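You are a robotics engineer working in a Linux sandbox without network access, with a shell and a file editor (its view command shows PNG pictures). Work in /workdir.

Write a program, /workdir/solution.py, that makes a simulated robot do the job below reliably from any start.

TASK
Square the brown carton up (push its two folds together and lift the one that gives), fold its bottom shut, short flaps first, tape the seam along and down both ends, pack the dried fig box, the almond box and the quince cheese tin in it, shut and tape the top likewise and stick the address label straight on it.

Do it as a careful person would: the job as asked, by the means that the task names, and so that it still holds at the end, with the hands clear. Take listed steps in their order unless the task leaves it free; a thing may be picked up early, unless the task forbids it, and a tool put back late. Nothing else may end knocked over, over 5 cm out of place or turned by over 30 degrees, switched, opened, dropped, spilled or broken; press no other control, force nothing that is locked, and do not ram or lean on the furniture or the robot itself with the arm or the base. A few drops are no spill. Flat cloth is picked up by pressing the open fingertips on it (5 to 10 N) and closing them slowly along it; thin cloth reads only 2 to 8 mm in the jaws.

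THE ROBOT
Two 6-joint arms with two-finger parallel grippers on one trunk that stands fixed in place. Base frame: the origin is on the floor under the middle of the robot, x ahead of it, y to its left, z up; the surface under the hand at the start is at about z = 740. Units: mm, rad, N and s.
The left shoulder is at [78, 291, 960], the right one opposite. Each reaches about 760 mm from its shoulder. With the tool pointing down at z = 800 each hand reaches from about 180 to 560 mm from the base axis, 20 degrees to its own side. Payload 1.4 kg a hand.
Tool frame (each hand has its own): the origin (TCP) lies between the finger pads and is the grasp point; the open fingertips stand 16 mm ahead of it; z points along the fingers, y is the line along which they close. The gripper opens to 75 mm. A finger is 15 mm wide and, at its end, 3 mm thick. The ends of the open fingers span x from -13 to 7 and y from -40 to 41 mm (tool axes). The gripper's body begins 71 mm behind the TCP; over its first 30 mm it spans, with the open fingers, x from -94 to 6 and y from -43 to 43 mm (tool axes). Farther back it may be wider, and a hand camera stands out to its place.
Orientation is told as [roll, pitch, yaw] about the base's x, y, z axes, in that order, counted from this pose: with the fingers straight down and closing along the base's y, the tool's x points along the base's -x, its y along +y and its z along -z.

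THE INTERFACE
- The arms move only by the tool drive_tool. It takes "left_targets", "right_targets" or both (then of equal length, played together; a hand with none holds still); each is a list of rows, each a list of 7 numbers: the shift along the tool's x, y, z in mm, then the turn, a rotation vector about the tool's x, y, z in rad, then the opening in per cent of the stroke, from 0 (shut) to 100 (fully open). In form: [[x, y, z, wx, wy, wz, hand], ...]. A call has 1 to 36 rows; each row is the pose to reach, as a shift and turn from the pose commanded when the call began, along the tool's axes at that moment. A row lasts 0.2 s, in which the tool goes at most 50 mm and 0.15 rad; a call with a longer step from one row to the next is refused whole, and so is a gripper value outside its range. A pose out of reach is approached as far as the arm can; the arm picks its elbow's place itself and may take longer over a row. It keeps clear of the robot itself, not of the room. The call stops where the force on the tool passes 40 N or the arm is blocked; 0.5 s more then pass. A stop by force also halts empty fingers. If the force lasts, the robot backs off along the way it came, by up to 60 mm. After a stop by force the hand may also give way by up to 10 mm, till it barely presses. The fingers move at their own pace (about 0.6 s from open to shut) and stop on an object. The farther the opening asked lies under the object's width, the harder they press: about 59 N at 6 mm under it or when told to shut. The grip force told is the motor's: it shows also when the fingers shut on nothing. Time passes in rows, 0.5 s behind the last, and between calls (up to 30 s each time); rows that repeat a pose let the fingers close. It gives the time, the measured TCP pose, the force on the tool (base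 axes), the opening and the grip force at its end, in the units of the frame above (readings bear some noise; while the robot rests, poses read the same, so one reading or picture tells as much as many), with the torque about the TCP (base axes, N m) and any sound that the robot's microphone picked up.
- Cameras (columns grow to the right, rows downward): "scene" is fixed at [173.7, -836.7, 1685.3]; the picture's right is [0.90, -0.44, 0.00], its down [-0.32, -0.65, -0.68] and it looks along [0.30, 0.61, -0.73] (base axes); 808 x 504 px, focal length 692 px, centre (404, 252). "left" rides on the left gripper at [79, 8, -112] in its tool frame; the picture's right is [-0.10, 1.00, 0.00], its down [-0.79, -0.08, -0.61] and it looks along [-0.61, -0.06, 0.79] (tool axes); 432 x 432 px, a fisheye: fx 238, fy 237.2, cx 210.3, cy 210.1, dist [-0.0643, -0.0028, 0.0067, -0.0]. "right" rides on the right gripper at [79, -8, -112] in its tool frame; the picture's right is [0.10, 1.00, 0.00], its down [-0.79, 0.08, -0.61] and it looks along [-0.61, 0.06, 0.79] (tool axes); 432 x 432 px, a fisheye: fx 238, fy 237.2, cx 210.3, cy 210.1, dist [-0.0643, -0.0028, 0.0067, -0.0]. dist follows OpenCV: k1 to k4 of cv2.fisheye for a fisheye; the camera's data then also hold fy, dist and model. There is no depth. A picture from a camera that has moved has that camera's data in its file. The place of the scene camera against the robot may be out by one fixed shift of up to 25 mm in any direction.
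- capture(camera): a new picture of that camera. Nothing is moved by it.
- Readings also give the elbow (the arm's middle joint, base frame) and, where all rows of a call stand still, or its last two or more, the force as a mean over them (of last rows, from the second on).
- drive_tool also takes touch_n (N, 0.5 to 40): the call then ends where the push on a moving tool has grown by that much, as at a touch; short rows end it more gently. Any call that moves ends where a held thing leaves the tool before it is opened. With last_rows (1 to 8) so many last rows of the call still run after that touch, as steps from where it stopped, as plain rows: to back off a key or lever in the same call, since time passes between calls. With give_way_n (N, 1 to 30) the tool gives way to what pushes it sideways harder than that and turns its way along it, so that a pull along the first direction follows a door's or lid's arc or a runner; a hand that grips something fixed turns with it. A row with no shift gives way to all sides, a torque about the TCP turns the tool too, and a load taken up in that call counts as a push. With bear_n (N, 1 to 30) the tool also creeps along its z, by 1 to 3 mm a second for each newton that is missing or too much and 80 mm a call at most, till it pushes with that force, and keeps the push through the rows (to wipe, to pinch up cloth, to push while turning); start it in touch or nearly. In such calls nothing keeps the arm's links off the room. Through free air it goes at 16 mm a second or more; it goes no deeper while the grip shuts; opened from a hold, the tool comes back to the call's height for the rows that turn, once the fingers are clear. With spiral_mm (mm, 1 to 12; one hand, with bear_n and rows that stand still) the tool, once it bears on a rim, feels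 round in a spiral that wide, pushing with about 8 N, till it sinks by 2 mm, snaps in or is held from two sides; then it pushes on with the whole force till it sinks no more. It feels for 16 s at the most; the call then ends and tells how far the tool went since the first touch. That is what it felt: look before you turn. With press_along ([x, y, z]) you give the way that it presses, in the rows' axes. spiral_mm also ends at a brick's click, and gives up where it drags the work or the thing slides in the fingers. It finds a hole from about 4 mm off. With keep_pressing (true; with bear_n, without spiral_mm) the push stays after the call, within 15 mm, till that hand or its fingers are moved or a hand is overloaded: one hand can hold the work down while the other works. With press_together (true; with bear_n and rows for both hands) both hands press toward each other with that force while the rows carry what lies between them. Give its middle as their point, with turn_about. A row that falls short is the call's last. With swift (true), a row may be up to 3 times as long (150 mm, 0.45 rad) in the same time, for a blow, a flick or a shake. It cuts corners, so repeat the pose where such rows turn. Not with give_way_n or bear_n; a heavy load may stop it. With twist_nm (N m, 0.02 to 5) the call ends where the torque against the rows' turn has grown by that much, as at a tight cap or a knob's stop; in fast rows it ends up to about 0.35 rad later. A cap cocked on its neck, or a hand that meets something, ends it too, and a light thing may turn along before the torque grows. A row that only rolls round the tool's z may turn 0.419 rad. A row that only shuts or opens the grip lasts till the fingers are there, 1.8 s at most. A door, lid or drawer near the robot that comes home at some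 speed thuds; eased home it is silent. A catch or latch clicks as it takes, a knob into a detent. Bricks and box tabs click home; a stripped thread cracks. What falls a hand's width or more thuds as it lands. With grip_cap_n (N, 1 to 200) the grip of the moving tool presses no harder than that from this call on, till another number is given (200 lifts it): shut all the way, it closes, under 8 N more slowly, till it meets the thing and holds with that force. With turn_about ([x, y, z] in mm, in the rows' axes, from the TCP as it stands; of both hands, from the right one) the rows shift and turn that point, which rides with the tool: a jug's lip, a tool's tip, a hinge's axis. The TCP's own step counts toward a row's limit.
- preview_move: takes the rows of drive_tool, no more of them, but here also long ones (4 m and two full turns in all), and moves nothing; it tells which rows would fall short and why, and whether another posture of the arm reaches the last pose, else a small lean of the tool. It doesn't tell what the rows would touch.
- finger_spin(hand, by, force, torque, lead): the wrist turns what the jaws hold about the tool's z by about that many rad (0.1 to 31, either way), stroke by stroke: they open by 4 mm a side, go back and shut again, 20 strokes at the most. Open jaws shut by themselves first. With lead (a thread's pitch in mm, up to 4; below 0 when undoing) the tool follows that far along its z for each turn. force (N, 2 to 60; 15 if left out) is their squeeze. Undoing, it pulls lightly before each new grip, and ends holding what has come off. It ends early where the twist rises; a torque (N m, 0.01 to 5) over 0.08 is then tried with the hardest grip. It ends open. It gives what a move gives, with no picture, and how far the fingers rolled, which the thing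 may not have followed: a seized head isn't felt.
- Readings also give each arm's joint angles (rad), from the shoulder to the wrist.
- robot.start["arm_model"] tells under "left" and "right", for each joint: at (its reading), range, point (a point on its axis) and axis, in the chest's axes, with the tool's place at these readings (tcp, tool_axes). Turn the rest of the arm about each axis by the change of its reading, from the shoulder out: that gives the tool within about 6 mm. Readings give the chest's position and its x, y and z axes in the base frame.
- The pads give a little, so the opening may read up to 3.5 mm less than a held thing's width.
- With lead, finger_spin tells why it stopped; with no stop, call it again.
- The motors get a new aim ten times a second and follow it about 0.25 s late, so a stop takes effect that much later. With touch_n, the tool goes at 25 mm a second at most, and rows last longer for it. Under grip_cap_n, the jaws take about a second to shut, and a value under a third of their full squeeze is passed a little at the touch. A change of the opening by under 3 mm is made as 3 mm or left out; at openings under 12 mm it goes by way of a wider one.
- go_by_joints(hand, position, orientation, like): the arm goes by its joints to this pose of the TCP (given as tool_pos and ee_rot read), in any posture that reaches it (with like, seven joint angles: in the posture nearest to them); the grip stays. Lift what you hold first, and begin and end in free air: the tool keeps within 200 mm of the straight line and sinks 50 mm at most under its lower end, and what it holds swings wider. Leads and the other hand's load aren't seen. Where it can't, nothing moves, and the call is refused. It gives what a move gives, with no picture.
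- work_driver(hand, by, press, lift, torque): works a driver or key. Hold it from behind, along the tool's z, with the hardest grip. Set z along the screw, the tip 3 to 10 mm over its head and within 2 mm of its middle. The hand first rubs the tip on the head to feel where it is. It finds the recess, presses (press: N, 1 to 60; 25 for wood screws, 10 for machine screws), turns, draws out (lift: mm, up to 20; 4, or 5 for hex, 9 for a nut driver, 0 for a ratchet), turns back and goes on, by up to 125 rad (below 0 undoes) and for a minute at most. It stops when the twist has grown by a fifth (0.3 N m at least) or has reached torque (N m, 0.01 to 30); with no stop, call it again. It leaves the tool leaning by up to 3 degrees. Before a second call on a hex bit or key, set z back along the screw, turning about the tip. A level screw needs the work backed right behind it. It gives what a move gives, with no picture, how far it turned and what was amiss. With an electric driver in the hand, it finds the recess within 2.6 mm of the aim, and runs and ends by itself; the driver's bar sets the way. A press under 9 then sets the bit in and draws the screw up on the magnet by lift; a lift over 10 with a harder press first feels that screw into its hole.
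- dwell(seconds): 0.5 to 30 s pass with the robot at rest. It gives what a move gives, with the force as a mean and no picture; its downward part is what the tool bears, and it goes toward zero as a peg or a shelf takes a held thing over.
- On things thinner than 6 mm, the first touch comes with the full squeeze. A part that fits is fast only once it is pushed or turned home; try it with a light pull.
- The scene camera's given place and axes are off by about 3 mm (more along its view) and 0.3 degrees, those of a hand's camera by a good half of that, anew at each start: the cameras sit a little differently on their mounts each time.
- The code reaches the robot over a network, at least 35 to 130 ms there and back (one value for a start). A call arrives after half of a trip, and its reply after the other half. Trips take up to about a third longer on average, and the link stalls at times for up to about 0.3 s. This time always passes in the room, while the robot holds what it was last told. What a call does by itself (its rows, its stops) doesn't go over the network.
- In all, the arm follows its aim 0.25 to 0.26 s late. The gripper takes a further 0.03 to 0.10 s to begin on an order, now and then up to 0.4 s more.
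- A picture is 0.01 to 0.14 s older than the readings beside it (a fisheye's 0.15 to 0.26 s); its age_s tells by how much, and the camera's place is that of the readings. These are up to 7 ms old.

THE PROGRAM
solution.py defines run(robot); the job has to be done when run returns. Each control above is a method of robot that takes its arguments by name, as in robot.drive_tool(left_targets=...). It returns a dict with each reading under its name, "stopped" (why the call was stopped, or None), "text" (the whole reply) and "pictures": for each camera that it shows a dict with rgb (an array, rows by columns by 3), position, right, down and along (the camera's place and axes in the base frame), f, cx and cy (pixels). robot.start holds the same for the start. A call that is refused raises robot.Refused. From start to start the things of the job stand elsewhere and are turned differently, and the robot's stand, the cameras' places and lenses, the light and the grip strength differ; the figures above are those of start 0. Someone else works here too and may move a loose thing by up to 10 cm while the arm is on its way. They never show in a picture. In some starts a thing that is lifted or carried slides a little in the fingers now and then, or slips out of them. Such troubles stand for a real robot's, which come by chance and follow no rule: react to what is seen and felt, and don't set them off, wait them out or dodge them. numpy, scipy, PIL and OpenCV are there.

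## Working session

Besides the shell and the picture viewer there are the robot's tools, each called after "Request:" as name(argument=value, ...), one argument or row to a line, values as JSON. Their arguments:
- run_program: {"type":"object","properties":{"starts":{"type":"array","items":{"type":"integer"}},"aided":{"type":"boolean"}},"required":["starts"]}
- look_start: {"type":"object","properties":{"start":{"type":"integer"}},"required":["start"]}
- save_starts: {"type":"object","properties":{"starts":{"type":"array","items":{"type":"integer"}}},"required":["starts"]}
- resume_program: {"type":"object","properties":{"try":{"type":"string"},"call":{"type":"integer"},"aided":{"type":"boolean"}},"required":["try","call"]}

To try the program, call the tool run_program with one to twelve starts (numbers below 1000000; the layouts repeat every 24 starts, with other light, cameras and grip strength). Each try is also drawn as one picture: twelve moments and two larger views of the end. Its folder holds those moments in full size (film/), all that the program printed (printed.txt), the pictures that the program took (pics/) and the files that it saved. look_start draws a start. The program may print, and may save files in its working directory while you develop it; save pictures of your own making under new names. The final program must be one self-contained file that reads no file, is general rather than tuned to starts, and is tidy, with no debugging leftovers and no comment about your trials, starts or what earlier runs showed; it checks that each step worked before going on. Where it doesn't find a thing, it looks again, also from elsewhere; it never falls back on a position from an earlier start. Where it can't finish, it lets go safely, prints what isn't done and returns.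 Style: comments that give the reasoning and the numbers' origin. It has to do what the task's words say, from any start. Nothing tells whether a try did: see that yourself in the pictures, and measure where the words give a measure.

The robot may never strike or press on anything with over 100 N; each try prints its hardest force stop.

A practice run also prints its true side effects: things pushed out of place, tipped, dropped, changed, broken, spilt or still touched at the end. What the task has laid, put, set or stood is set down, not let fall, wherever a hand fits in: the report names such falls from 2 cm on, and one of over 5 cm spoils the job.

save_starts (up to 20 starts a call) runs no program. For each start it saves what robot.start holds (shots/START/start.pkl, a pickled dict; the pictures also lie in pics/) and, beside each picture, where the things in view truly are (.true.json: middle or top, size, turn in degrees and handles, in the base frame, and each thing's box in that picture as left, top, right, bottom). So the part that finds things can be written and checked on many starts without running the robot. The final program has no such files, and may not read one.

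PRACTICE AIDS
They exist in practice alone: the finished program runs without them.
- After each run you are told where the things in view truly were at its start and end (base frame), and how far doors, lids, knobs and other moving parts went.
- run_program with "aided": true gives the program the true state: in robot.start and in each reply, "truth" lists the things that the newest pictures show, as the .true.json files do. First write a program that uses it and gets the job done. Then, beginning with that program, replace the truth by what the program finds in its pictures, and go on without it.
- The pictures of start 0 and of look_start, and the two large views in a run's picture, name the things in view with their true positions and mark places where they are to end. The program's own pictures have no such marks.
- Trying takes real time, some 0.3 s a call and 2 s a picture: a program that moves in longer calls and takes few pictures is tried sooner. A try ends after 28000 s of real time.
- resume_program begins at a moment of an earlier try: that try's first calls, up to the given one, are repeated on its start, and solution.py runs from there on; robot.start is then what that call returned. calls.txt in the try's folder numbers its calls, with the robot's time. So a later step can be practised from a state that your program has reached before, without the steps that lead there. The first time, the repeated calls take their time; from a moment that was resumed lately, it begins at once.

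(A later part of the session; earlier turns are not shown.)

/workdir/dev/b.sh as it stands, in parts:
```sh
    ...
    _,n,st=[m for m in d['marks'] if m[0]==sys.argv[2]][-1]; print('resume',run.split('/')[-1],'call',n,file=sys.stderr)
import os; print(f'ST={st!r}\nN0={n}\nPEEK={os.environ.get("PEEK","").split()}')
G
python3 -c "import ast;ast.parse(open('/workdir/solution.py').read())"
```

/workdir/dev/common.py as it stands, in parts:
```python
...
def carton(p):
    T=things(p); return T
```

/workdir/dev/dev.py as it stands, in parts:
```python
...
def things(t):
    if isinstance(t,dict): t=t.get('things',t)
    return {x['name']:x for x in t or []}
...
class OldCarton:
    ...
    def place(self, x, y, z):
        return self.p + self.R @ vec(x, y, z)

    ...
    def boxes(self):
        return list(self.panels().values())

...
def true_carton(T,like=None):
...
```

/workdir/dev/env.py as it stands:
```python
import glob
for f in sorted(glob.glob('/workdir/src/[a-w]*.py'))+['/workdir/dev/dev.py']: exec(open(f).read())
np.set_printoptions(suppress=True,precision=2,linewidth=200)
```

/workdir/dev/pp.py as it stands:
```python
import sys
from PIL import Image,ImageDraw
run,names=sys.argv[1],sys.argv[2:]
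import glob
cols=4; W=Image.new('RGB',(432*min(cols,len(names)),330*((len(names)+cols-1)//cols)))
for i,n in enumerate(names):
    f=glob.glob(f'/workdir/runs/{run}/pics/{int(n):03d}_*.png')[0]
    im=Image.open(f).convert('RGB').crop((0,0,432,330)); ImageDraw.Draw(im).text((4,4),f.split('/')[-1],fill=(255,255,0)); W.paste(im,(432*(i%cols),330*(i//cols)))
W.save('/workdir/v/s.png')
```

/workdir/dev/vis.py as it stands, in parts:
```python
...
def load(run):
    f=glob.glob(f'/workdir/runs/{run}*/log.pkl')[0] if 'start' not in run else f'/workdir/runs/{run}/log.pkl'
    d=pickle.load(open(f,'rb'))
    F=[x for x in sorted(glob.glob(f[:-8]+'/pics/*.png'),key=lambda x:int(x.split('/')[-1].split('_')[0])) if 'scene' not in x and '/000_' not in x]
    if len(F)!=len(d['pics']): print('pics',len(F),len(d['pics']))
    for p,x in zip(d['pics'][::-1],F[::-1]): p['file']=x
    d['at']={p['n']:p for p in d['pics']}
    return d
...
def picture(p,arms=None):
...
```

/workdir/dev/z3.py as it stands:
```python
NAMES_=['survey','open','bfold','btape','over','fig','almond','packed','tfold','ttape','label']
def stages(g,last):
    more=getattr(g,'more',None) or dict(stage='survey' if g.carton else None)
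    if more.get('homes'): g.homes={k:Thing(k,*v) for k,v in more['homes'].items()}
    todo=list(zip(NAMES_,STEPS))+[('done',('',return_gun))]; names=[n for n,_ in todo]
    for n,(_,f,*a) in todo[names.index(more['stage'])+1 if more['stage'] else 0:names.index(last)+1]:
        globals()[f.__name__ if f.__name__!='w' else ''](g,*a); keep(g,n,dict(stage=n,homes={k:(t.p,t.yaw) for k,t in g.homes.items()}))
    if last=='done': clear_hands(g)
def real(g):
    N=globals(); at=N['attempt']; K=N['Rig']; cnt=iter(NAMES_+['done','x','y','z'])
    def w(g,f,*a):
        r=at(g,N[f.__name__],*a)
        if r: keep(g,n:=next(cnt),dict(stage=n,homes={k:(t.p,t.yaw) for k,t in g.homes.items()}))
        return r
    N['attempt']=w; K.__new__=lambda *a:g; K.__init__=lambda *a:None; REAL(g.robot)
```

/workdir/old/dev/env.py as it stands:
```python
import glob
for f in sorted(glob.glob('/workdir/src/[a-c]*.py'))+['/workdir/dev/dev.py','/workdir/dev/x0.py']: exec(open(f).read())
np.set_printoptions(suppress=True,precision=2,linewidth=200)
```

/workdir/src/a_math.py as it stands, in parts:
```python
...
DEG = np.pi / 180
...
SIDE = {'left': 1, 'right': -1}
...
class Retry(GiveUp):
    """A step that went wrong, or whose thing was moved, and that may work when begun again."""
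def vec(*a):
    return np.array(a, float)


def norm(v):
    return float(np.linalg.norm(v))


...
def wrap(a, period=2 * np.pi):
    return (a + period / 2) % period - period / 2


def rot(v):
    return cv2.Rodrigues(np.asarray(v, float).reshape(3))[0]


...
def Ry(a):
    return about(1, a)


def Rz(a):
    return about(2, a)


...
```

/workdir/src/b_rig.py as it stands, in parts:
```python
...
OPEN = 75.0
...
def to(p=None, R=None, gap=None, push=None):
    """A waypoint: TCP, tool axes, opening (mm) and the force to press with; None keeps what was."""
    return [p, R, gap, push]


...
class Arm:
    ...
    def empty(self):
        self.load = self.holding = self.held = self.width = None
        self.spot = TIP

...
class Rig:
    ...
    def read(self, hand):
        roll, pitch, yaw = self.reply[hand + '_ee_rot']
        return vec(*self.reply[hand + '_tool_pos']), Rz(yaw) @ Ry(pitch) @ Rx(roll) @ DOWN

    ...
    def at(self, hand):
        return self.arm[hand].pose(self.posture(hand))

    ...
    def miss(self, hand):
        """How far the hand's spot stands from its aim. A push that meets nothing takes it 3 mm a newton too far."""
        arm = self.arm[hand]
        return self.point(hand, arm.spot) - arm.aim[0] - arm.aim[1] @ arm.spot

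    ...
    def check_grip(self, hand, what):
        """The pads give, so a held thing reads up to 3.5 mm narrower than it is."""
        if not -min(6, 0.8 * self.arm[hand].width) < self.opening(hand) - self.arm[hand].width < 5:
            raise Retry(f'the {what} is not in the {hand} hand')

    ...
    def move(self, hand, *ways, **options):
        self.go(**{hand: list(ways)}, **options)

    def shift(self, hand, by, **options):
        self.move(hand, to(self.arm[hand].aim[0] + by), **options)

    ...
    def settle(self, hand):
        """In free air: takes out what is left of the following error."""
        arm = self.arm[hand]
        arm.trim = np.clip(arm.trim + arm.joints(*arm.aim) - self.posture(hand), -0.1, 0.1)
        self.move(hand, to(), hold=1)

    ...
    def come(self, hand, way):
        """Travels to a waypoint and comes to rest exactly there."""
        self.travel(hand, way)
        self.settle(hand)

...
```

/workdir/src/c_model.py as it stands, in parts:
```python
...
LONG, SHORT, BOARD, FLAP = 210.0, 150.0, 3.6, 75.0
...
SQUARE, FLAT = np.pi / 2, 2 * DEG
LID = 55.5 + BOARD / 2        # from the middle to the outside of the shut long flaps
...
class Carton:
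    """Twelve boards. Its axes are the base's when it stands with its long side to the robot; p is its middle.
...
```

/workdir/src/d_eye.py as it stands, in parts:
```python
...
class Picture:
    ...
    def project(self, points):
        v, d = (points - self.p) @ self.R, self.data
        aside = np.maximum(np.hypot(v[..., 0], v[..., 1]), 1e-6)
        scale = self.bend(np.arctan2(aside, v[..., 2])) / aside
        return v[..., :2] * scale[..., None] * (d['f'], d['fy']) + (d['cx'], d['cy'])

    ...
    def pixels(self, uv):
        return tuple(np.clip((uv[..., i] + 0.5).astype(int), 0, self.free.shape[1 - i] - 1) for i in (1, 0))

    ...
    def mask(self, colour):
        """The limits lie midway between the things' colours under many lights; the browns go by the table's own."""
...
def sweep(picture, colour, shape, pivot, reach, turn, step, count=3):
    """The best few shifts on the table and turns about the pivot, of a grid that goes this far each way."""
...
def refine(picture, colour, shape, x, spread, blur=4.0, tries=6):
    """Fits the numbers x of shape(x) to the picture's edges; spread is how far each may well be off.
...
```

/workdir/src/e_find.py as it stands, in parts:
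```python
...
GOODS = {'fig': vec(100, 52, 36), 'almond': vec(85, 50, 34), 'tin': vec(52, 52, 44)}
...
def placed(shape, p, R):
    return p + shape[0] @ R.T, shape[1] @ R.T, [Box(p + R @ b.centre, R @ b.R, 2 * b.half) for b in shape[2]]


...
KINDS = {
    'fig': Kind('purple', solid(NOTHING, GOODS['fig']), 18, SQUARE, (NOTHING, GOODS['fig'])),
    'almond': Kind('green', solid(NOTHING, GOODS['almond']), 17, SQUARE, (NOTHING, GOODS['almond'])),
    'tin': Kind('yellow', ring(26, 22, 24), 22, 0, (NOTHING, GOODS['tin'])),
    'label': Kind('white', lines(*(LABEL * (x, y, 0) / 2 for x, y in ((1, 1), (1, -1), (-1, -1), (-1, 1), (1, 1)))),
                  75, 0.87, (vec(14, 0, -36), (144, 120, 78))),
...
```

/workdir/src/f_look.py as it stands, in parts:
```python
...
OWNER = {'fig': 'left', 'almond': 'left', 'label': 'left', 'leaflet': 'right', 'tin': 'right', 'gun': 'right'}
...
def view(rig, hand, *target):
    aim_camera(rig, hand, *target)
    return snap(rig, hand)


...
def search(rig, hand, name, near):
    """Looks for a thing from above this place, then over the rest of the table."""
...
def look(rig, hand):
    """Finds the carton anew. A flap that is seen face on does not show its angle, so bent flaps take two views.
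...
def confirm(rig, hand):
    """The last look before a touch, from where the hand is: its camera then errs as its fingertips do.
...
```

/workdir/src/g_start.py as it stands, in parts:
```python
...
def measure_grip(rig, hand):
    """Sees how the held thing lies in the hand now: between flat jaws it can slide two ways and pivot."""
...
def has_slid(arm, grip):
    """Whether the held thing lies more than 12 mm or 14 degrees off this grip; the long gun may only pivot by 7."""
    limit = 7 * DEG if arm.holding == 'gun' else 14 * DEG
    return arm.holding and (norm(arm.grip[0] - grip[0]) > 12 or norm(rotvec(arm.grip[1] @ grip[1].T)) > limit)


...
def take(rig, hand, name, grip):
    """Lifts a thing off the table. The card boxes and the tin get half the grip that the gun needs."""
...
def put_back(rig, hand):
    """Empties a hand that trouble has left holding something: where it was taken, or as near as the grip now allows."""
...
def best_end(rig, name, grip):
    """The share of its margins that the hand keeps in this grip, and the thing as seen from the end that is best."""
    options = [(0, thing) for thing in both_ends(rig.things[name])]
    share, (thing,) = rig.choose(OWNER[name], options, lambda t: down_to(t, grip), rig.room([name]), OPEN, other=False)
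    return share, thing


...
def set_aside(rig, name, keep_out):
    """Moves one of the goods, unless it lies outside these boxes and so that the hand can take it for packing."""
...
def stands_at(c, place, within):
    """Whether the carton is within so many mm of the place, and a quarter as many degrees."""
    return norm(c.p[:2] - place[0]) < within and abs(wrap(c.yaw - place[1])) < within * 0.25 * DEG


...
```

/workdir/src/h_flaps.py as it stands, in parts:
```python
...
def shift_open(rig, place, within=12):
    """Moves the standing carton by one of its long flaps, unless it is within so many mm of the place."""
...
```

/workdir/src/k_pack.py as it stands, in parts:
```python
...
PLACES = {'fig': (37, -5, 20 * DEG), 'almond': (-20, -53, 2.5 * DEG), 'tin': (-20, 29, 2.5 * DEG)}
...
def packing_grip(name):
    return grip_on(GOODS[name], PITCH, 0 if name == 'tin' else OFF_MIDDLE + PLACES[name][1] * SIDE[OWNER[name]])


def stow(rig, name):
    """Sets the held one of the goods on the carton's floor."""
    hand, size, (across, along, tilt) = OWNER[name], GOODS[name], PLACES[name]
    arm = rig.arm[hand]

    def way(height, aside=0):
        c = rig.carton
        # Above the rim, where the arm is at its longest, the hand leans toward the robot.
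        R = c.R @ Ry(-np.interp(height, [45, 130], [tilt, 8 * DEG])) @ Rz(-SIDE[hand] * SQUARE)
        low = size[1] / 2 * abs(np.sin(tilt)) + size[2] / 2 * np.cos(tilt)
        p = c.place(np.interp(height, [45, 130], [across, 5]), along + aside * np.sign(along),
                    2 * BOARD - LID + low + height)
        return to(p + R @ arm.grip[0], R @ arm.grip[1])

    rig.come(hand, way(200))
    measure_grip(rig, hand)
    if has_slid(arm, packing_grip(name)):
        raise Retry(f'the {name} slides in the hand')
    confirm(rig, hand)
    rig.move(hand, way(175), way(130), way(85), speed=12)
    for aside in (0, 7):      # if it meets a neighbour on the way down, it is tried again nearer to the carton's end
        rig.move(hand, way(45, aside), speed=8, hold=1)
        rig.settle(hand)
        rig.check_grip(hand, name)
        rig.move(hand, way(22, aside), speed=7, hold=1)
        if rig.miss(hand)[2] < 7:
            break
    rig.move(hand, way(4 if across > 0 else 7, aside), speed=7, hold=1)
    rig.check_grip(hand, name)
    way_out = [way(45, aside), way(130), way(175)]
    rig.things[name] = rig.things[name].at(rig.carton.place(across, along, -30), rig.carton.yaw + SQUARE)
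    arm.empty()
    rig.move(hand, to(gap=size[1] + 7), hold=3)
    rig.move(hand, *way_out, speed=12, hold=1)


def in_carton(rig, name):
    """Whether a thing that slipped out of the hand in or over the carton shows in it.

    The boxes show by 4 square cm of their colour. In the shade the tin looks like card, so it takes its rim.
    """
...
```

```bash
cd /workdir && python3 dev/pp.py 091_start149 520 526 538 542; python3 - <<'E'
exec(open('/workdir/dev/vis.py').read())
import inspect
d=load('091_start149')
for e in d['log']:
    if 440<e['n']<490 and e['r'].get('truth'):
        for t in e['r']['truth']:
            if 'almond' in str(t.get('name')) or 'fig' in str(t.get('name')): print(e['n'],e['name'],{k:v for k,v in t.items() if k not in('box','size')})
for p in d['pics']:
    if 440<p['n']<490:
        for t in p['truth']:
            if 'almond' in str(t) or 'fig' in str(t): print(p['n'],str(t)[:200])
E
cat dev/goods.py | head -30
```

```text
443 {'name': 'dried fig box', 'centre': [436.0, 236.0, 758.0], 'size': [100.0, 52.0, 36.0], 'yaw': -10.0, 'tilt': 0, 'foot_top_z': [740.0, 776.0]}
443 {'name': 'almond box', 'centre': [413.0, 357.0, 757.0], 'size': [85.0, 50.0, 34.0], 'yaw': 159.0, 'tilt': 0, 'foot_top_z': [740.0, 774.0]}
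447 {'name': 'dried fig box', 'centre': [436.0, 236.0, 758.0], 'size': [100.0, 52.0, 36.0], 'yaw': -10.0, 'tilt': 0, 'foot_top_z': [740.0, 776.0]}
447 {'name': 'almond box', 'centre': [413.0, 357.0, 757.0], 'size': [85.0, 50.0, 34.0], 'yaw': 159.0, 'tilt': 0, 'foot_top_z': [740.0, 774.0]}
453 {'name': 'dried fig box', 'centre': [428.0, 23.0, 974.0], 'size': [100.0, 52.0, 36.0], 'yaw': 75.0, 'tilt': 8, 'foot_top_z': [953.0, 996.0]}
453 {'name': 'almond box', 'centre': [413.0, 357.0, 757.0], 'size': [85.0, 50.0, 34.0], 'yaw': 159.0, 'tilt': 0, 'foot_top_z': [740.0, 774.0]}
454 {'name': 'dried fig box', 'centre': [428.0, 23.0, 974.0], 'size': [100.0, 52.0, 36.0], 'yaw': 75.0, 'tilt': 8, 'foot_top_z': [953.0, 996.0]}
454 {'name': 'almond box', 'centre': [413.0, 357.0, 757.0], 'size': [85.0, 50.0, 34.0], 'yaw': 159.0, 'tilt': 0, 'foot_top_z': [740.0, 774.0]}
464 {'name': 'dried fig box', 'centre': [456.0, 17.0, 765.0], 'size': [100.0, 52.0, 36.0], 'yaw': 74.0, 'tilt': 0, 'foot_top_z': [747.0, 783.0]}
464 {'name': 'almond box', 'centre': [413.0, 357.0, 757.0], 'size': [85.0, 50.0, 34.0], 'yaw': 159.0, 'tilt': 0, 'foot_top_z': [740.0, 774.0]}
468 {'name': 'dried fig box', 'centre': [456.0, 17.0, 765.0], 'size': [100.0, 52.0, 36.0], 'yaw': 74.0, 'tilt': 0, 'foot_top_z': [747.0, 783.0]}
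468 {'name': 'almond box', 'centre': [413.0, 357.0, 757.0], 'size': [85.0, 50.0, 34.0], 'yaw': 159.0, 'tilt': 0, 'foot_top_z': [740.0, 774.0]}
474 {'name': 'dried fig box', 'centre': [456.0, 17.0, 765.0], 'size': [100.0, 52.0, 36.0], 'yaw': 74.0, 'tilt': 0, 'foot_top_z': [747.0, 783.0]}
474 {'name': 'almond box', 'centre': [415.0, -23.0, 966.0], 'size': [85.0, 50.0, 34.0], 'yaw': -105.0, 'tilt': 8, 'foot_top_z': [946.0, 986.0]}
475 {'name': 'dried fig box', 'centre': [456.0, 17.0, 765.0], 'size': [100.0, 52.0, 36.0], 'yaw': 74.0, 'tilt': 0, 'foot_top_z': [747.0, 783.0]}
475 {'name': 'almond box', 'centre': [415.0, -23.0, 966.0], 'size': [85.0, 50.0, 34.0], 'yaw': -105.0, 'tilt': 8, 'foot_top_z': [946.0, 986.0]}
485 {'name': 'dried fig box', 'centre': [453.0, 18.0, 765.0], 'size': [100.0, 52.0, 36.0], 'yaw': 75.0, 'tilt': 0, 'foot_top_z': [747.0, 783.0]}
485 {'name': 'almond box', 'centre': [387.0, 85.0, 17.0], 'size': [85.0, 50.0, 34.0], 'yaw': 22.0, 'tilt': 0, 'foot_top_z': [0.0, 34.0]}
489 {'name': 'dried fig box', 'centre': [453.0, 18.0, 765.0], 'size': [100.0, 52.0, 36.0], 'yaw': 75.0, 'tilt': 0, 'foot_top_z': [747.0, 783.0]}
489 {'name': 'almond box', 'centre': [387.0, 85.0, 17.0], 'size': [85.0, 50.0, 34.0], 'yaw': 22.0, 'tilt': 0, 'foot_top_z': [0.0, 34.0]}
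exec(open('/workdir/dev/vis.py').read())
import re
for run in sys.argv[1:]:
  for f in sorted(glob.glob(f'/workdir/runs/{run}*/log.txt')):
    t=open(f).read(); m=re.search(r'mark packed call (\d+)',t)
    if not m: continue
    d=pickle.load(open(f[:-3]+'pkl','rb')); n0=int(m.group(1))
    c=re.search(r'mark packed.*?c=\[ *(-?\d+) +(-?\d+) +(\d+)\] yaw (-?[\d.]+).*?err \[ *(-?\d+) +(-?\d+)',t,re.S)
    cp=np.array([int(c[1])-int(c[5]),int(c[2])-int(c[6])]); yaw=float(c[4])*DEG
    out={}
    for p in d['pics']:
        if n0-3<p['n']<n0+24:
            for x in p['truth']:
                k=[k for k in('fig','almond','tin') if k in x['name']]
                if k and k[0] not in out:
                    v=(np.array(x['centre'][:2])-cp)@Rz(yaw)[:2,:2]
                    out[k[0]]=f"{k[0]} {v[0]:4.0f} {v[1]:4.0f} t{x.get('tilt',0):<2} top {x['foot_top_z'][1]:.0f}"
    print(f.split('/')[-2],' | '.join(out.get(k,k+' -') for k in('fig','almond','tin')))
```

View /workdir/v/s.png

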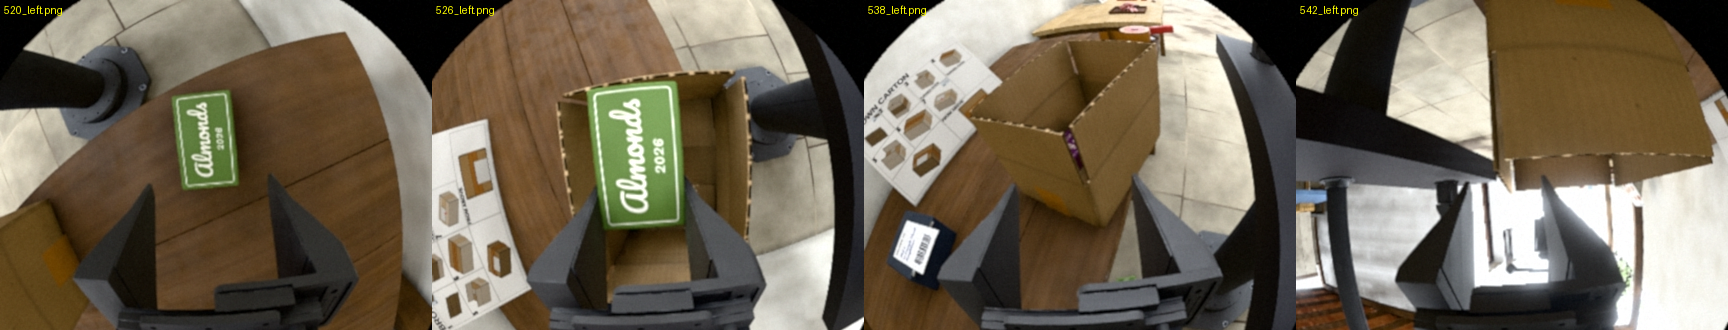

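```bash
cd /workdir && export OMP_NUM_THREADS=1 && cat > dev/stows.py <<'E'
# stows.py runs : where the fig lay before the almond came, and the misses of the last lowering
exec(open('/workdir/dev/vis.py').read())
for run in sys.argv[1:]:
  for f in sorted(glob.glob(f'/workdir/runs/{run}*/log.txt')):
    t=open(f).read(); d=pickle.load(open(f[:-3]+'pkl','rb')); P={p['n']:p for p in d['plays'] if 'stow' in p['who']}
    if not P: continue
    out=[]; L={e['n']:e['r'] for e in d['log']}
    ns=sorted(P)
    for a,b in zip(ns,ns[1:]):
        h=P[b]['h']
        if b==a+1 and L[b][h+'_grip_width']>L[a][h+'_grip_width']+3: out.append(f"{h[0]} miss {P[a]['miss'][2]:3.0f} F{L[a][h+'_wrist_force'][2]:3.0f} w{L[b][h+'_grip_width']:.1f}")
    pos=[]
    for mk in ('fig','almond','packed'):
        m=re.search(rf'mark {mk} call (\d+)',t)
        for p in d['pics']:
            if m and int(m[1])-1<=p['n']<int(m[1])+14:
                T={x['name']:x for x in p['truth']}; W=[x for x in p['truth'] if x['name']=='brown carton inside top']
                k={'fig':'dried fig box','almond':'almond box','packed':'quince cheese tin'}[mk]
                if k in T and W:
                    v=(np.array(T[k]['centre'][:2])-W[0]['centre'][:2])@Rz(wrap((W[0]['yaw']+90)*DEG,np.pi))[:2,:2]
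                    pos.append(f"{mk[:3]} {v[0]:3.0f} {v[1]:3.0f} y{wrap(T[k]['yaw']-W[0]['yaw'],180)*(mk!='packed'):2.0f} t{T[k].get('tilt',0)}"); break
    print(f.split('/')[-2][:3],f.split('/')[-2][9:].ljust(3),' | '.join(out),'||',' | '.join(pos))
E
python3 dev/stows.py 089 091
```

```text
089 123 l miss   2 F  0 w58.9 | l miss   2 F  0 w56.9 | r miss   0 F  1 w58.9 || 
089 126 l miss  -0 F -0 w58.9 | l miss   0 F  1 w56.9 | r miss   1 F  0 w58.6 || 
089 130 l miss  -0 F -0 w58.8 | l miss   2 F  1 w56.4 | r miss  -1 F  1 w58.8 || 
089 131 l miss  -1 F -0 w58.8 | l miss  -0 F  1 w56.6 | r miss   2 F  0 w59.2 || 
089 132 l miss   0 F  1 w58.9 | l miss   0 F  0 w56.6 | r miss   1 F  1 w58.9 || 
089 135 l miss  -0 F  0 w58.9 | l miss   0 F  1 w56.6 | r miss   2 F  0 w58.9 || 
089 136 l miss  -1 F  0 w58.7 | l miss   0 F  1 w56.8 | r miss   1 F -0 w58.7 || 
089 137 l miss   1 F -1 w58.8 | l miss  -1 F  1 w56.6 | r miss   0 F -0 w58.8 || 
089 138 l miss   2 F -0 w58.7 | l miss  -0 F  1 w56.8 | r miss  -0 F  1 w58.7 || 
089 140 l miss  -1 F -0 w59.0 | l miss   2 F  1 w56.8 | r miss   1 F  0 w58.8 || 
089 141 l miss   1 F -0 w58.8 | l miss   1 F  1 w56.8 | r miss  -1 F  0 w58.9 || 
089 142 l miss  -1 F -0 w58.9 | l miss  -1 F -0 w56.9 | r miss   2 F -0 w58.9 || 
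091 144 l miss   0 F  1 w58.8 | l miss   0 F  0 w56.7 | r miss  -1 F  1 w58.8 || 
091 145 l miss   0 F -0 w58.8 | l miss   0 F  0 w56.8 | r miss  -0 F  1 w58.7 || 
091 146 l miss   0 F  0 w58.9 | l miss   1 F  1 w56.8 | r miss   2 F  1 w58.6 || 
091 147 l miss  -0 F  0 w58.9 | l miss   1 F  1 w56.5 | r miss   2 F  2 w58.6 || 
091 148 l miss  -0 F  0 w58.8 | l miss   1 F  0 w56.8 | r miss   1 F  1 w58.8 || 
091 149 l miss  -1 F  1 w58.8 | l miss  21 F  9 w58.8 | r miss   1 F  1 w58.8 || 
091 150 l miss  -1 F  1 w58.9 | l miss   0 F  0 w56.7 | r miss  -1 F  1 w58.7 || 
091 151 l miss   0 F  1 w58.7 | l miss   1 F  0 w56.9 | r miss   0 F  1 w58.7 || 
091 152 l miss  -1 F  0 w58.9 | l miss  -2 F  0 w57.1 | r miss  -0 F  0 w58.9 || 
091 153 l miss   1 F  0 w58.9 | l miss  -1 F  0 w56.5 | r miss  -0 F  0 w58.9 || 
091 218 l miss   1 F  1 w58.8 | l miss   1 F  1 w56.7 | r miss   1 F  0 w58.8 || 
091 221 l miss   2 F  0 w58.8 | l miss  -0 F  1 w56.8 | r miss   4 F -0 w58.8 || 
```

```bash
cd /workdir && export OMP_NUM_THREADS=1 && grep -n "def true_carton\|def truecarton\|^def " dev/dev.py | head -20; python3 dev/goods.py 088 089 091 | cut -c1-120
```

```text
8:def things(t):
68:def old_carton(T):
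85:def true_carton(T,like=None):
100:def tell(c,known=None,low=True):
105:def brief(t,like=None):
108:def gun_truth(T):
110:def truepose(T,n):
132:def show(g,h,tag=''):
135:def keep(g,name,more=None):
139:def _box(d): return Box(d['centre'],d['R'],d['half']*2)
140:def restore(robot,st):
147:def _fmt(a):
154:def hooks():
246:def run(robot):
088_start100 fig   60   -9 t0  top 783 | almond    2  -50 t0  top 782 | tin   -1   24 t7  top 794
088_start101 fig   39  -20 t0  top 783 | almond  -22  -57 t0  top 782 | tin  -20   21 t8  top 794
088_start103 fig   50  -19 t3  top 786 | almond  -11  -52 t0  top 782 | tin  -11   24 t8  top 795
088_start104 fig   47  -22 t3  top 786 | almond  -12  -56 t0  top 782 | tin  -13   21 t9  top 795
088_start105 fig   44  -19 t3  top 785 | almond  -16  -53 t0  top 782 | tin  -17   19 t7  top 794
088_start109 fig   50  -15 t0  top 783 | almond  -11  -52 t0  top 781 | tin  -14   19 t7  top 794
088_start110 fig   53  -17 t0  top 783 | almond   -9  -54 t0  top 782 | tin   -7   31 t0  top 792
088_start91 fig   56  -30 t0  top 783 | almond   -4  -51 t180 top 782 | tin   -3   22 t7  top 794
088_start96 fig   44  -14 t3  top 786 | almond  -17  -54 t0  top 782 | tin  -16   30 t10 top 797
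088_start97 fig   65  -22 t3  top 786 | almond    0  -53 t0  top 782 | tin    2   20 t9  top 795
088_start98 fig   35  -24 t4  top 786 | almond  -26  -50 t0  top 782 | tin  -28   23 t8  top 795
089_start123 fig   32    5 t0  top 783 | almond  -28  -52 t0  top 782 | tin  -27   21 t7  top 793
089_start126 fig   42   -3 t0  top 783 | almond  -19  -58 t0  top 781 | tin  -17   22 t8  top 795
089_start130 fig   47   -2 t0  top 783 | almond  -13  -53 t0  top 782 | tin  -15   20 t8  top 794
089_start131 fig   44   -5 t0  top 783 | almond  -17  -55 t0  top 782 | tin  -14   15 t7  top 793
089_start132 fig   58    1 t0  top 783 | almond   -2  -50 t0  top 782 | tin   -1   28 t10 top 797
089_start135 fig   35    3 t0  top 783 | almond  -23  -47 t0  top 781 | tin  -22   26 t9  top 796
089_start136 fig   42   -0 t0  top 783 | almond  -17  -54 t0  top 782 | tin  -18   23 t7  top 794
089_start137 fig   51   -3 t0  top 783 | almond   -9  -53 t0  top 782 | tin  -11   17 t7  top 795
089_start138 fig   50    4 t0  top 783 | almond  -12  -53 t0  top 782 | tin  -10   25 t9  top 796
089_start140 fig   59   -6 t0  top 783 | almond   -2  -55 t0  top 781 | tin   -1   19 t7  top 794
089_start141 fig   41   -2 t0  top 783 | almond  -22  -52 t0  top 781 | tin  -23   23 t8  top 795
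089_start142 fig   54    1 t0  top 783 | almond   -7  -54 t0  top 782 | tin   -5   24 t9  top 795
091_start144 fig   44   -2 t0  top 783 | almond  -15  -49 t0  top 781 | tin  -16   22 t7  top 795
091_start145 fig   63   -1 t0  top 784 | almond    2  -54 t0  top 782 | tin    2   21 t8  top 795
091_start146 fig   33   13 t0  top 783 | almond  -27  -51 t0  top 782 | tin  -27   20 t7  top 794
091_start147 fig   33    8 t0  top 783 | almond  -27  -55 t0  top 782 | tin  -26   21 t7  top 794
091_start148 fig   62    8 t0  top 783 | almond    2  -48 t0  top 781 | tin   -1   25 t7  top 794
091_start149 fig   31   -4 t0  top 783 | almond  -55  194 t0  top 34 | tin  -22   29 t0  top 791
091_start150 fig   43   -5 t0  top 783 | almond  -18  -62 t0  top 781 | tin  -20   19 t8  top 795
091_start151 fig   50   -1 t0  top 783 | almond  -10  -54 t0  top 782 | tin  -10   21 t7  top 794
091_start152 fig   48   -4 t0  top 783 | almond  -13  -58 t0  top 782 | tin  -12   17 t8  top 794
091_start153 fig   47   -4 t0  top 783 | almond  -15  -53 t0  top 782 | tin  -15   20 t8  top 794
091_start218 fig   33    7 t0  top 783 | almond  -27  -49 t0  top 782 | tin  -25   22 t8  top 795
091_start221 fig   41    0 t0  top 783 | almond  -20  -57 t0  top 781 | tin  -17   17 t7  top 793
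```

```bash
cd /workdir && export OMP_NUM_THREADS=1 && python3 - <<'E'
s=open('dev/stows.py').read()
a=s.index("                T={x['name']"); b=s.index("    print(f.split")
s=s[:a]+'''                T={x['name']:x for x in p['truth']}; k={'fig':'dried fig box','almond':'almond box','packed':'quince cheese tin'}[mk]
                try: c=true_carton(p['truth'],Carton(**p['prior']))
                except Exception as e: c=None
                if k in T and c:
                    v=(np.array(T[k]['centre'][:2])-c.p[:2])@Rz(c.yaw)[:2,:2]
                    pos.append(f"{mk[:3]} {v[0]:3.0f} {v[1]:3.0f} y{wrap(T[k]['yaw']-c.yaw/DEG+90,180)*(mk!='packed'):2.0f} t{T[k].get('tilt',0)}"); break
'''+s[b:]
s=s.replace("""' | '.join(out),'||',""","""*([' | '.join(out),'||'] if 'M' in os.environ else []),""").replace("for run in sys","import os\nfor run in sys")
open('dev/stows.py','w').write(s)
E
sed -n 85,99p dev/dev.py | cut -c1-200; python3 dev/stows.py 089 091; grep -n "def arm_balls" -B14 -A22 src/a_math.py
```

```text
def true_carton(T,like=None):
    "new-frame carton; labelled as near to `like` as can be"
    o=old_carton(T or {})
    if o is None: return None
    L=like.R if like else (np.eye(3) if abs(o.R[2,0])>.7 else Ry(-np.pi/2))
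    Rs=[np.column_stack([np.cross(o.R[:,1]*sy,o.R[:,0]*sz),o.R[:,1]*sy,o.R[:,0]*sz]) for sy in(1,-1) for sz in(1,-1)]
    R=max(Rs,key=lambda R:np.trace(L.T@R)); f,b=o.wall('front')[0],o.wall('back')[0]; d=R.T@(b-f); d*=np.sign(d[0])
    c=Carton((f+b)/2,R,np.arctan2(d[0]-BOARD,-d[1]),like.flaps if like else None); c.known=set()
    for w in WALLS:
        ow=min(OWALLS,key=lambda k:norm(o.wall(k)[0]-c.wall(w)[0]))
        for e in (UP,LOW):
            oe='top' if (o.R[:,0]@R[:,2])*e>0 else 'bottom'
            if (oe,ow) in o.known: c.flaps[e,w]=o.flaps[oe,ow]; c.known.add((e,w))
    known=c.known; del c.known; true_carton.known=known
    return c
089 123 
089 126 
089 130 
089 131 
089 132 
089 135 
089 136 
089 137 
089 138 
089 140 
089 141 
089 142 
091 144 
091 145 
091 146 
091 147 
091 148 
091 149 
091 150 
091 151 
091 152 
091 153 
091 218 
091 221 
168-    balls = []
169-    for z, back, r in ((13.5, -10, 2.2), (8, -15, 2.8), (0, -22, 4), (-10, -31, 5.2), (-21, -43, 6.5),
170-                       (-33, -62, 8.5), (-44, -85, 9), (-58, -96, 12)):
171-        count = int(np.clip((6 - back) / (2.4 * r), 2, 4))
172-        balls += [(x, r, z, r) for x in np.linspace(back + r, 6 - r, count)]
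173-    return np.array(balls)
174-
175-
176-FINGER = finger_balls()
177-PALM = np.array([(x, y, -72, 13) for x in (-82, -57, -32, -7) for y in (-30, 0, 30)]      # slide plate
178-                + [(-44, 0, z, 32) for z in (-105, -130, -160)] + [(-82, 0, -92, 14)]     # motor
179-                + [(x, 0, -117, 8) for x in (0, 20, 40, 60)] + [(87, 0, -121, 20)])       # camera on its rod
180-
181-
182:def arm_balls(hand, q, gap, held=None):
183-    """Centres (..., n, 3) and radii of balls that cover the arm, shoulder last; held adds balls (tool frame)."""
184-    p, R, points, turns = chain(hand, q)
185-    fingers = FINGER + vec(0, gap / 2, 0, 0)
186-    tool = np.vstack([fingers, fingers * vec(1, -1, 1, 1), PALM] + ([] if held is None else [held]))
187-    shoulder, elbow, fore, wrist = (points[..., i, :] for i in range(1, 5))
188-    knee = elbow + np.cross((fore - elbow) / FORE, turns[..., 1, :]) * 55      # the forearm is cranked at the elbow
189-    motor = -SIDE[hand] * turns[..., 4, :]
190-    links = ([(wrist - motor * 55, 38), ((fore + wrist) / 2, 36)]
191-             + [(knee + (fore - knee) * t, 38) for t in (1, 0.85, 0.7, 0.55, 0.4)]
192-             + [(knee + (fore - elbow) * 0.21, 56), (elbow, 56)]
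193-             + [(shoulder + (elbow - shoulder) * t, 42) for t in (0.75, 0.5, 0.25, 0)])
194-    centres = np.concatenate([p[..., None, :] + np.einsum('...ij,kj->...ki', R, tool[:, :3]),
195-                              np.stack([c for c, _ in links], -2)], -2)
196-    return centres, np.r_[tool[:, 3], [r for _, r in links]]
197-
198-
199-class Box:
200-    """A block in the room: its middle, its axes as columns, and its full size."""
201-
202-    def __init__(self, centre, R, size):
203-        self.centre, self.R, self.half = np.asarray(centre, float), R, np.asarray(size, float) / 2
204-
```

```bash
cd /workdir && export OMP_NUM_THREADS=1 && python3 - <<'E'
s=open('dev/stows.py').read()
a=s.index("                try: c=true"); b=s.index("                    pos.append")
s=s[:a]+'''                c=re.search(rf"\\[#{p['n']} \\w\\] c=\\[ *(-?\\d+) +(-?\\d+) +(\\d+)\\] yaw (-?[\\d.]+).*?err \\[ *(-?\\d+) +(-?\\d+) +-?\\d+\\] \\[ *\\S+ +\\S+ +(-?[\\d.]+)",t)
                if k in T and c:
                    yaw=(float(c[4])-float(c[7]))*DEG; v=(np.array(T[k]['centre'][:2])-[int(c[1])-int(c[5]),int(c[2])-int(c[6])])@Rz(yaw)[:2,:2]
'''+s[b:].replace('c.yaw','yaw')
open('dev/stows.py','w').write(s)
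E
python3 dev/stows.py 089 091
```

```text
089 123 fig  28  -2 y 3 t0 | alm -29 -57 y-2 t0 | pac -26  20 y 0 t7
089 126 fig  39  -3 y-4 t0 | alm -17 -60 y 1 t0 | pac -17  21 y 0 t8
089 130 fig  42  -1 y 0 t0 | alm -14 -52 y-1 t0 | pac -15  21 y 0 t8
089 131 fig  43  -3 y-1 t0 | alm -15 -54 y-0 t0 | pac -14  15 y-0 t7
089 132 fig  54   6 y 0 t0 | alm  -4 -45 y-0 t0 | pac  -2  28 y 0 t10
089 135 fig  33   1 y-1 t0 | alm -22 -48 y 0 t0 | pac -22  26 y 0 t9
089 136 fig  39  -2 y 0 t0 | alm -18 -55 y 0 t0 | pac -18  24 y 0 t7
089 137 fig  51   1 y 1 t0 | alm  -8 -51 y 1 t0 | pac -12  16 y 0 t7
089 138 fig  44   7 y 3 t0 | alm -13 -51 y 0 t0 | pac -10  25 y 0 t9
089 140 fig  56  -0 y-2 t0 | alm  -3 -50 y-1 t0 | pac  -1  20 y 0 t7
089 141 fig  34  -4 y-0 t0 | alm -22 -54 y-1 t0 | pac -23  23 y 0 t8
089 142 fig  50   5 y-1 t0 | alm  -8 -50 y 1 t0 | pac  -5  25 y 0 t9
091 144 fig  38  -4 y-1 t0 | alm -17 -48 y 2 t0 | pac -16  23 y 0 t7
091 145 fig  60   3 y-2 t0 | alm   1 -48 y 0 t0 | pac   3  21 y-0 t8
091 146 fig  29   8 y 0 t0 | alm -28 -54 y 0 t0 | pac -26  20 y-0 t7
091 147 fig  26   3 y 1 t0 | alm -27 -58 y-1 t0 | pac -25  21 y 0 t7
091 148 fig  56  13 y 1 t0 | alm  -2 -43 y 0 t0 | pac  -0  25 y-0 t7
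091 149 fig  30  -5 y-1 t0 | alm -51  42 y-53 t0 | pac -22  29 y 0 t0
091 150 fig  38  -5 y-2 t0 | alm -18 -62 y 1 t0 | pac -19  19 y 0 t8
091 151 fig  46  -1 y 0 t0 | alm -12 -52 y 1 t0 | pac -10  21 y 0 t7
091 152 fig  45  -2 y 0 t0 | alm -11 -57 y 3 t0 | pac -12  17 y 0 t8
091 153 fig  41  -4 y-1 t0 | alm -15 -53 y 1 t0 | pac -14  20 y 0 t8
091 218 fig  30   3 y 1 t0 | alm -27 -54 y-0 t0 | pac -25  21 y-0 t8
091 221 fig  40  -1 y 0 t0 | alm -18 -57 y 1 t0 | pac -17  17 y 0 t7
```

```bash
cd /workdir && export OMP_NUM_THREADS=1 && sed -n 105,107p dev/dev.py | cut -c1-220; grep -n "gauge" dev/*.py | grep -v "^dev/old" | head -5 | cut -c1-260; python3 - <<'E'
s=open('dev/stows.py').read()
s=s.replace("v=(np.array(T[k]['centre'][:2])-","v=(np.array(T[k]['centre'][:2])+[float(x) for x in re.search(r'gauge \\[(.*?)\\]',t)[1].split()[:2]]-")
open('dev/stows.py','w').write(s)
E
python3 dev/stows.py 088 089 091
```

```text
def brief(t,like=None):
    c=true_carton(things(t),like); return tell(c,true_carton.known if c else None)
NAMES={'fig':'dried fig box','almond':'almond box','tin':'quince cheese tin','label':'address label','gun':'red tape gun','leaflet':'leaflet'}
dev/dev.py:131:G=dict(gauge=np.zeros(3),depth=0,rig=None,quiet=False)
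dev/dev.py:137:        things={k:(b.p,b.yaw) if isinstance(b,Thing) else b.__dict__ for k,b in g.things.items()},more=more,gauge=G['gauge'],extra={k:getattr(g,k) for k in getattr(g,'KEEP',())}))
dev/dev.py:144:    g.carton=Carton(**st['c']); g.table=_box(st['table']); g.more=st['more']; G['gauge']=st['gauge']; g.__dict__.update(st['extra'])
dev/dev.py:177:                k=fit.carton; txt+=f" | err {np.round(k.p-t.p-G['gauge']).astype(int)} {np.round(rotvec(k.R@t.R.T)/DEG,1)} sk{(k.skew-t.skew)/DEG:.0f} "+' '.join(f'{(k.flaps[UP,w]-t.flaps[UP,w])/DEG:.0f}' if (UP,w) in kn else '?' for w in WALLS)
dev/dev.py:196:            if len(P)==1 or not r: print(f'     [#{g.robot.n}]',_fmt(r) if r else n+' NONE',*(['err',np.round(r.p-t[0]-G['gauge'],1),round(wrap(r.yaw-t[1],np.pi)/DEG*(n!='tin'),1)] if r and t else []))
088 100 fig  42 -13 y 0 t0 | alm -17 -54 y 0 t0 | pac -18  21 y-0 t7
088 101 fig  43 -15 y 2 t0 | alm -17 -55 y-0 t0 | pac -16  23 y 0 t8
088 103 fig  40 -18 y 1 t3 | alm -16 -52 y 1 t0 | pac -15  24 y 0 t8
088 104 fig  43 -18 y-2 t3 | alm -16 -52 y 1 t0 | pac -16  24 y 0 t9
088 105 fig  44 -18 y-1 t3 | alm -17 -50 y 2 t0 | pac -16  21 y 0 t7
088 109 fig  38 -14 y-2 t0 | alm -17 -50 y 1 t0 | pac -17  20 y-0 t7
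088 110 fig  41 -16 y 1 t0 | alm -16 -52 y-0 t0 | pac -15  33 y 0 t0
088 78  
088 91  fig  44 -31 y 0 t0 | pac -15  22 y 0 t7
088 96  fig  39 -18 y 1 t3 | alm -16 -56 y-0 t0 | pac -16  27 y 0 t10
088 97  fig  45 -17 y-1 t3 | alm -19 -48 y 0 t0 | pac -17  25 y-0 t9
088 98  fig  44 -26 y 1 t4 | alm -16 -51 y-0 t0 | pac -17  23 y-0 t8
089 123 fig  41   2 y 3 t0 | alm -17 -53 y-2 t0 | pac -13  19 y 0 t7
089 126 fig  40   1 y-4 t0 | alm -16 -56 y 1 t0 | pac -15  24 y 0 t8
089 130 fig  39   0 y 0 t0 | alm -16 -50 y-1 t0 | pac -17  23 y 0 t8
089 131 fig  42  -0 y-1 t0 | alm -16 -51 y-0 t0 | pac -14  18 y-0 t7
089 132 fig  42   0 y 0 t0 | alm -16 -51 y-0 t0 | pac -15  27 y 0 t10
089 135 fig  40   1 y-1 t0 | alm -15 -48 y 0 t0 | pac -15  24 y 0 t9
089 136 fig  41  -3 y 0 t0 | alm -16 -56 y 0 t0 | pac -16  22 y 0 t7
089 137 fig  42   2 y 1 t0 | alm -18 -50 y 1 t0 | pac -20  20 y 0 t7
089 138 fig  39   3 y 3 t0 | alm -18 -55 y 0 t0 | pac -16  24 y 0 t9
089 140 fig  41  -4 y-2 t0 | alm -17 -54 y-1 t0 | pac -16  21 y 0 t7
089 141 fig  38  -1 y-0 t0 | alm -17 -51 y-1 t0 | pac -18  25 y 0 t8
089 142 fig  40   3 y-1 t0 | alm -18 -51 y 1 t0 | pac -14  27 y 0 t9
091 144 fig  39  -4 y-1 t0 | alm -16 -49 y 2 t0 | pac -15  22 y 0 t7
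091 145 fig  43  -1 y-2 t0 | alm -17 -52 y 0 t0 | pac -15  23 y-0 t8
091 146 fig  40  11 y 0 t0 | alm -17 -52 y 0 t0 | pac -15  19 y-0 t7
091 147 fig  38   6 y 1 t0 | alm -16 -55 y-1 t0 | pac -13  20 y 0 t7
091 148 fig  40   4 y 1 t0 | alm -17 -52 y 0 t0 | pac -18  22 y-0 t7
091 149 fig  33   1 y-1 t0 | alm -48  48 y-53 t0 | pac -18  33 y 0 t0
091 150 fig  40  -1 y-2 t0 | alm -16 -59 y 1 t0 | pac -17  22 y 0 t8
091 151 fig  41  -2 y 0 t0 | alm -17 -53 y 1 t0 | pac -15  21 y 0 t7
091 152 fig  40   3 y 0 t0 | alm -15 -52 y 3 t0 | pac -14  23 y 0 t8
091 153 fig  40  -2 y-1 t0 | alm -17 -50 y 1 t0 | pac -15  23 y 0 t8
091 218 fig  41   7 y 1 t0 | alm -17 -50 y-0 t0 | pac -14  21 y-0 t8
091 221 fig  40   4 y 0 t0 | alm -17 -53 y 1 t0 | pac -14  21 y 0 t7
```

```bash
cd /workdir && export OMP_NUM_THREADS=1 && sed -n '/^def set_aside/,/^def /p' src/g_start.py; python3 - <<'E'
import pickle
for run,a,b in (('091_start149',478,484),('091_start149',458,463)):
    d=pickle.load(open(f'/workdir/runs/{run}/log.pkl','rb'))
    print([(e['n'],e['r']['left_grip_width'],e['r']['left_grasp_force']) for e in d['log'] if a<=e['n']<=b and e['name']!='capture'])
E
sed -n '/^def hooks/,/^def run/p' dev/dev.py | grep -n "in_carton\|for n in\|for name in\|'stow'" | cut -c1-420
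```

```text
def set_aside(rig, name, keep_out):
    """Moves one of the goods, unless it lies outside these boxes and so that the hand can take it for packing."""
    hand, packing = OWNER[name], packing_grip(name)
    put_back(rig, hand)
    others, now = rig.room([name]), rig.things[name]
    fixed = [box for key, box in rig.things.items() if key != name]

    def cost(thing):
        points = outline([thing])
        return crowding(points, keep_out, 20) + crowding(points, fixed, 45) / 2 + overhang(rig, points, 15)

    if cost(now) < 0.3 and best_end(rig, name, packing)[0] > 0.7:
        return
    grip, options = easiest_grip(rig, name), []
    for x, y, turn in product(range(290, 541, 25), range(210, 621, 25), (-60, -30, 0, 30, 60)):
        p = vec(x, y * SIDE[hand], KINDS[name].height)
        thing = now.at(p, heading(mount(hand) - p) + turn * DEG)
        options.append((cost(thing) + norm(p - now.p) / 3000 + abs(turn) / 1000, thing))
    place, = rig.choose(hand, options, lambda t: down_to(t, packing) + down_to(t, aligned(grip)), others, OPEN,
                        other=False)[1]
    take(rig, hand, name, grip)
    put(rig, hand, place)


# ---------------------------------------------------------------- squaring the carton up

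def flat_room(c):
[(478, 49.7, 28.8), (479, 49.7, 28.7), (480, 49.7, 29.1), (481, 58.8, 16.1), (482, 58.8, 15.7), (483, 74.8, 0.0), (484, 74.8, 0.1)]
[(458, 51.7, 29.3), (459, 51.7, 28.8), (460, 58.8, 0.1), (461, 58.8, 0.1), (462, 74.8, 0.1), (463, 74.8, 0.0)]
11:    for n in TRACED:
```

```bash
cd /workdir && export OMP_NUM_THREADS=1 && python3 - <<'E'
s=open('src/k_pack.py').read()
a=s.index('def stow(rig, name):')
s=s[:a]+'''def stow(rig, name):
    """Sets the held one of the goods on the carton's floor."""
    hand, size, (across, along, tilt) = OWNER[name], GOODS[name], PLACES[name]
    arm = rig.arm[hand]

    def way(height, aside=0, over=0, gap=None):
        c = rig.carton
        # Above the rim, where the arm is at its longest, the hand leans toward the robot.
        R = c.R @ Ry(-np.interp(height, [45, 130], [tilt, 8 * DEG])) @ Rz(-SIDE[hand] * SQUARE)
        low = size[1] / 2 * abs(np.sin(tilt)) + size[2] / 2 * np.cos(tilt)
        p = c.place(np.interp(height, [45, 130], [across, 5]) + over, along + aside * np.sign(along),
                    2 * BOARD - LID + low + height)
        return to(p + R @ arm.grip[0], R @ arm.grip[1], gap)

    def lower(height, aside):
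        """Whether it got there; free of its neighbours, it comes within 4 mm."""
        rig.move(hand, way(height, aside), speed=7, hold=1)
        rig.check_grip(hand, name)
        return rig.miss(hand)[2] < 6

    rig.come(hand, way(200))
    measure_grip(rig, hand)
    if has_slid(arm, packing_grip(name)):
        raise Retry(f'the {name} slides in the hand')
    confirm(rig, hand)
    rig.move(hand, way(175), way(130), way(85), speed=12)
    for aside in (0, 7):      # if it meets a neighbour on the way down, it is tried again nearer to the carton's end
        rig.move(hand, way(45, aside), speed=8, hold=1)
        rig.settle(hand)
        rig.check_grip(hand, name)
        if lower(22, aside) and lower(4 if across > 0 else 7, aside):
            break
    else:                     # it is left on that neighbour; if the hand still pressed, it would tip and jam in the jaws
        rig.shift(hand, Z * rig.miss(hand)[2], hold=1)
    rig.things[name] = rig.things[name].at(rig.carton.place(across, along, -30), rig.carton.yaw + SQUARE)
    arm.empty()
    for gap in (size[1] + 7, size[1] + 15, OPEN):
        rig.move(hand, to(gap=gap), hold=3)
        if rig.reply[hand + '_grasp_force'] < 3:
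            break
    if across > 0:            # the lower finger shoves it to the far wall, while the upper one passes over it
        rig.move(hand, way(9, aside), way(9, aside, 8, size[1] - 8), speed=4, hold=2)
    rig.move(hand, way(45, aside), way(130), way(175), speed=12, hold=1)


def shows_inside(picture, c, name):
    """The boxes show by 4 square cm of their colour. In the shade the tin looks like card, so it takes its rim."""
    if name == 'tin':
        p = c.place(0, 0, 2 * BOARD - LID + GOODS[name][2] / 2)
        rim = lambda x: placed(KINDS[name].shape, p + x[:3], rot(x[3:]))
        return any(refine(picture, 'brown', rim, (x, y, 0, 0, 0, 0), (6, 6, 4, 0.1, 0.1, 0.01)).share > 0.68
                   for x, y, _ in sweep(picture, 'brown', rim(np.zeros(6)), p, 80, 0, 5))
    spots = np.array([c.place(x, y, -12) for x, y in product(range(-65, 66, 5), range(-95, 96, 5))])
    return picture.mask(KINDS[name].colour)[picture.pixels(picture.project(spots))].sum() > 16


def in_carton(rig, name):
    """Whether a thing that has left the hand in or over the carton is seen in it, from one side or another."""
    c, hand = rig.carton, OWNER[name]
    if rig.arm[hand].holding or norm((rig.things[name].p - c.p)[:2]) > 150:
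        return False
    return any(shows_inside(view(rig, hand, c.p, vec(ahead, aside * SIDE[hand], 1), 260), c, name)
               for ahead, aside in ((0.2, 0.55), (0, 0), (-0.2, 0.3)))


@persistent
def pack(rig, name, place):
    """Packs one of the goods, with the carton at this place. It may have slipped into it already."""
    hand, grip = OWNER[name], packing_grip(name)
    if not in_carton(rig, name):
        if has_slid(rig.arm[hand], grip) or not stands_at(rig.carton, place, 20):
            put_back(rig, hand)
        shift_open(rig, place, 20)
        if not rig.arm[hand].holding:
            set_aside(rig, name, rig.carton.boxes())
            rig.things[name] = best_end(rig, name, grip)[1]
            take(rig, hand, name, grip)
        stow(rig, name)
        if not in_carton(rig, name):
            rig.things[name] = search(rig, hand, name, rig.carton.p)
            raise Retry(f'the {name} does not stay in the carton')
    look(rig, hand)
    del rig.things[name]
'''
open('src/k_pack.py','w').write(s)
E
awk 'length>120' src/k_pack.py; grep -n "TRACED" dev/dev.py | head -2 | cut -c1-600; sed -n 186,202p dev/dev.py | cut -c1-220; grep -n "grasp_force\|def locate\|in_carton\|shows_inside" dev/fake.py dev/z3.py | cut -c1-200
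```

```text
    else:                     # it is left on that neighbour; if the hand still pressed, it would tip and jam in the jaws
164:    for n in TRACED:
243:TRACED='tear_off pull_out survey park_gun set_aside take put drag taped square stand_up shift_open crease overbend bend_long hold_shut hold_beside tape lay_tape tumble pack lay_label press_label return_gun search'.split()
        return w
    def _label(f):
        def w(p,P,R,*a):
            r=f(p,P,R,*a); g=G['rig']; t=g.robot.truth.get('address label'); tc=true_carton(g.robot.truth,g.carton)
            print(f'     [#{g.robot.n}] label',r and (np.round(r[0]-P,1),round((r[1]-heading(R[:,0]))/DEG,1)),'true',t and tc and (np.round(seam(tc)[1]@(vec(*t['centre'])-seam(tc)[0]),1),round(wrap((t['yaw']+90)*DEG-labe
        return w
    if not DRY: patch('label_in',_label)
    def _locate(f):
        def w(P,n,*a):
            r=f(P,n,*a); g=G['rig']; t=truepose(g.robot.truth,n)
            if len(P)==1 or not r: print(f'     [#{g.robot.n}]',_fmt(r) if r else n+' NONE',*(['err',np.round(r.p-t[0]-G['gauge'],1),round(wrap(r.yaw-t[1],np.pi)/DEG*(n!='tin'),1)] if r and t else []))
            return r
        return w
    def _survey(f):
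        @wraps(f)
        def w(g):
            f(g); T={}
dev/fake.py:47:ns.update(snap=lambda *a:None,carton_in=lambda p,c,*a:_F(c),carton_near=lambda p,c,*a:_F(c),find=_find,search=lambda g,h,n,p:g.things[n],measure_grip=lambda *a:None,swing=lambda s,w:s[0
```

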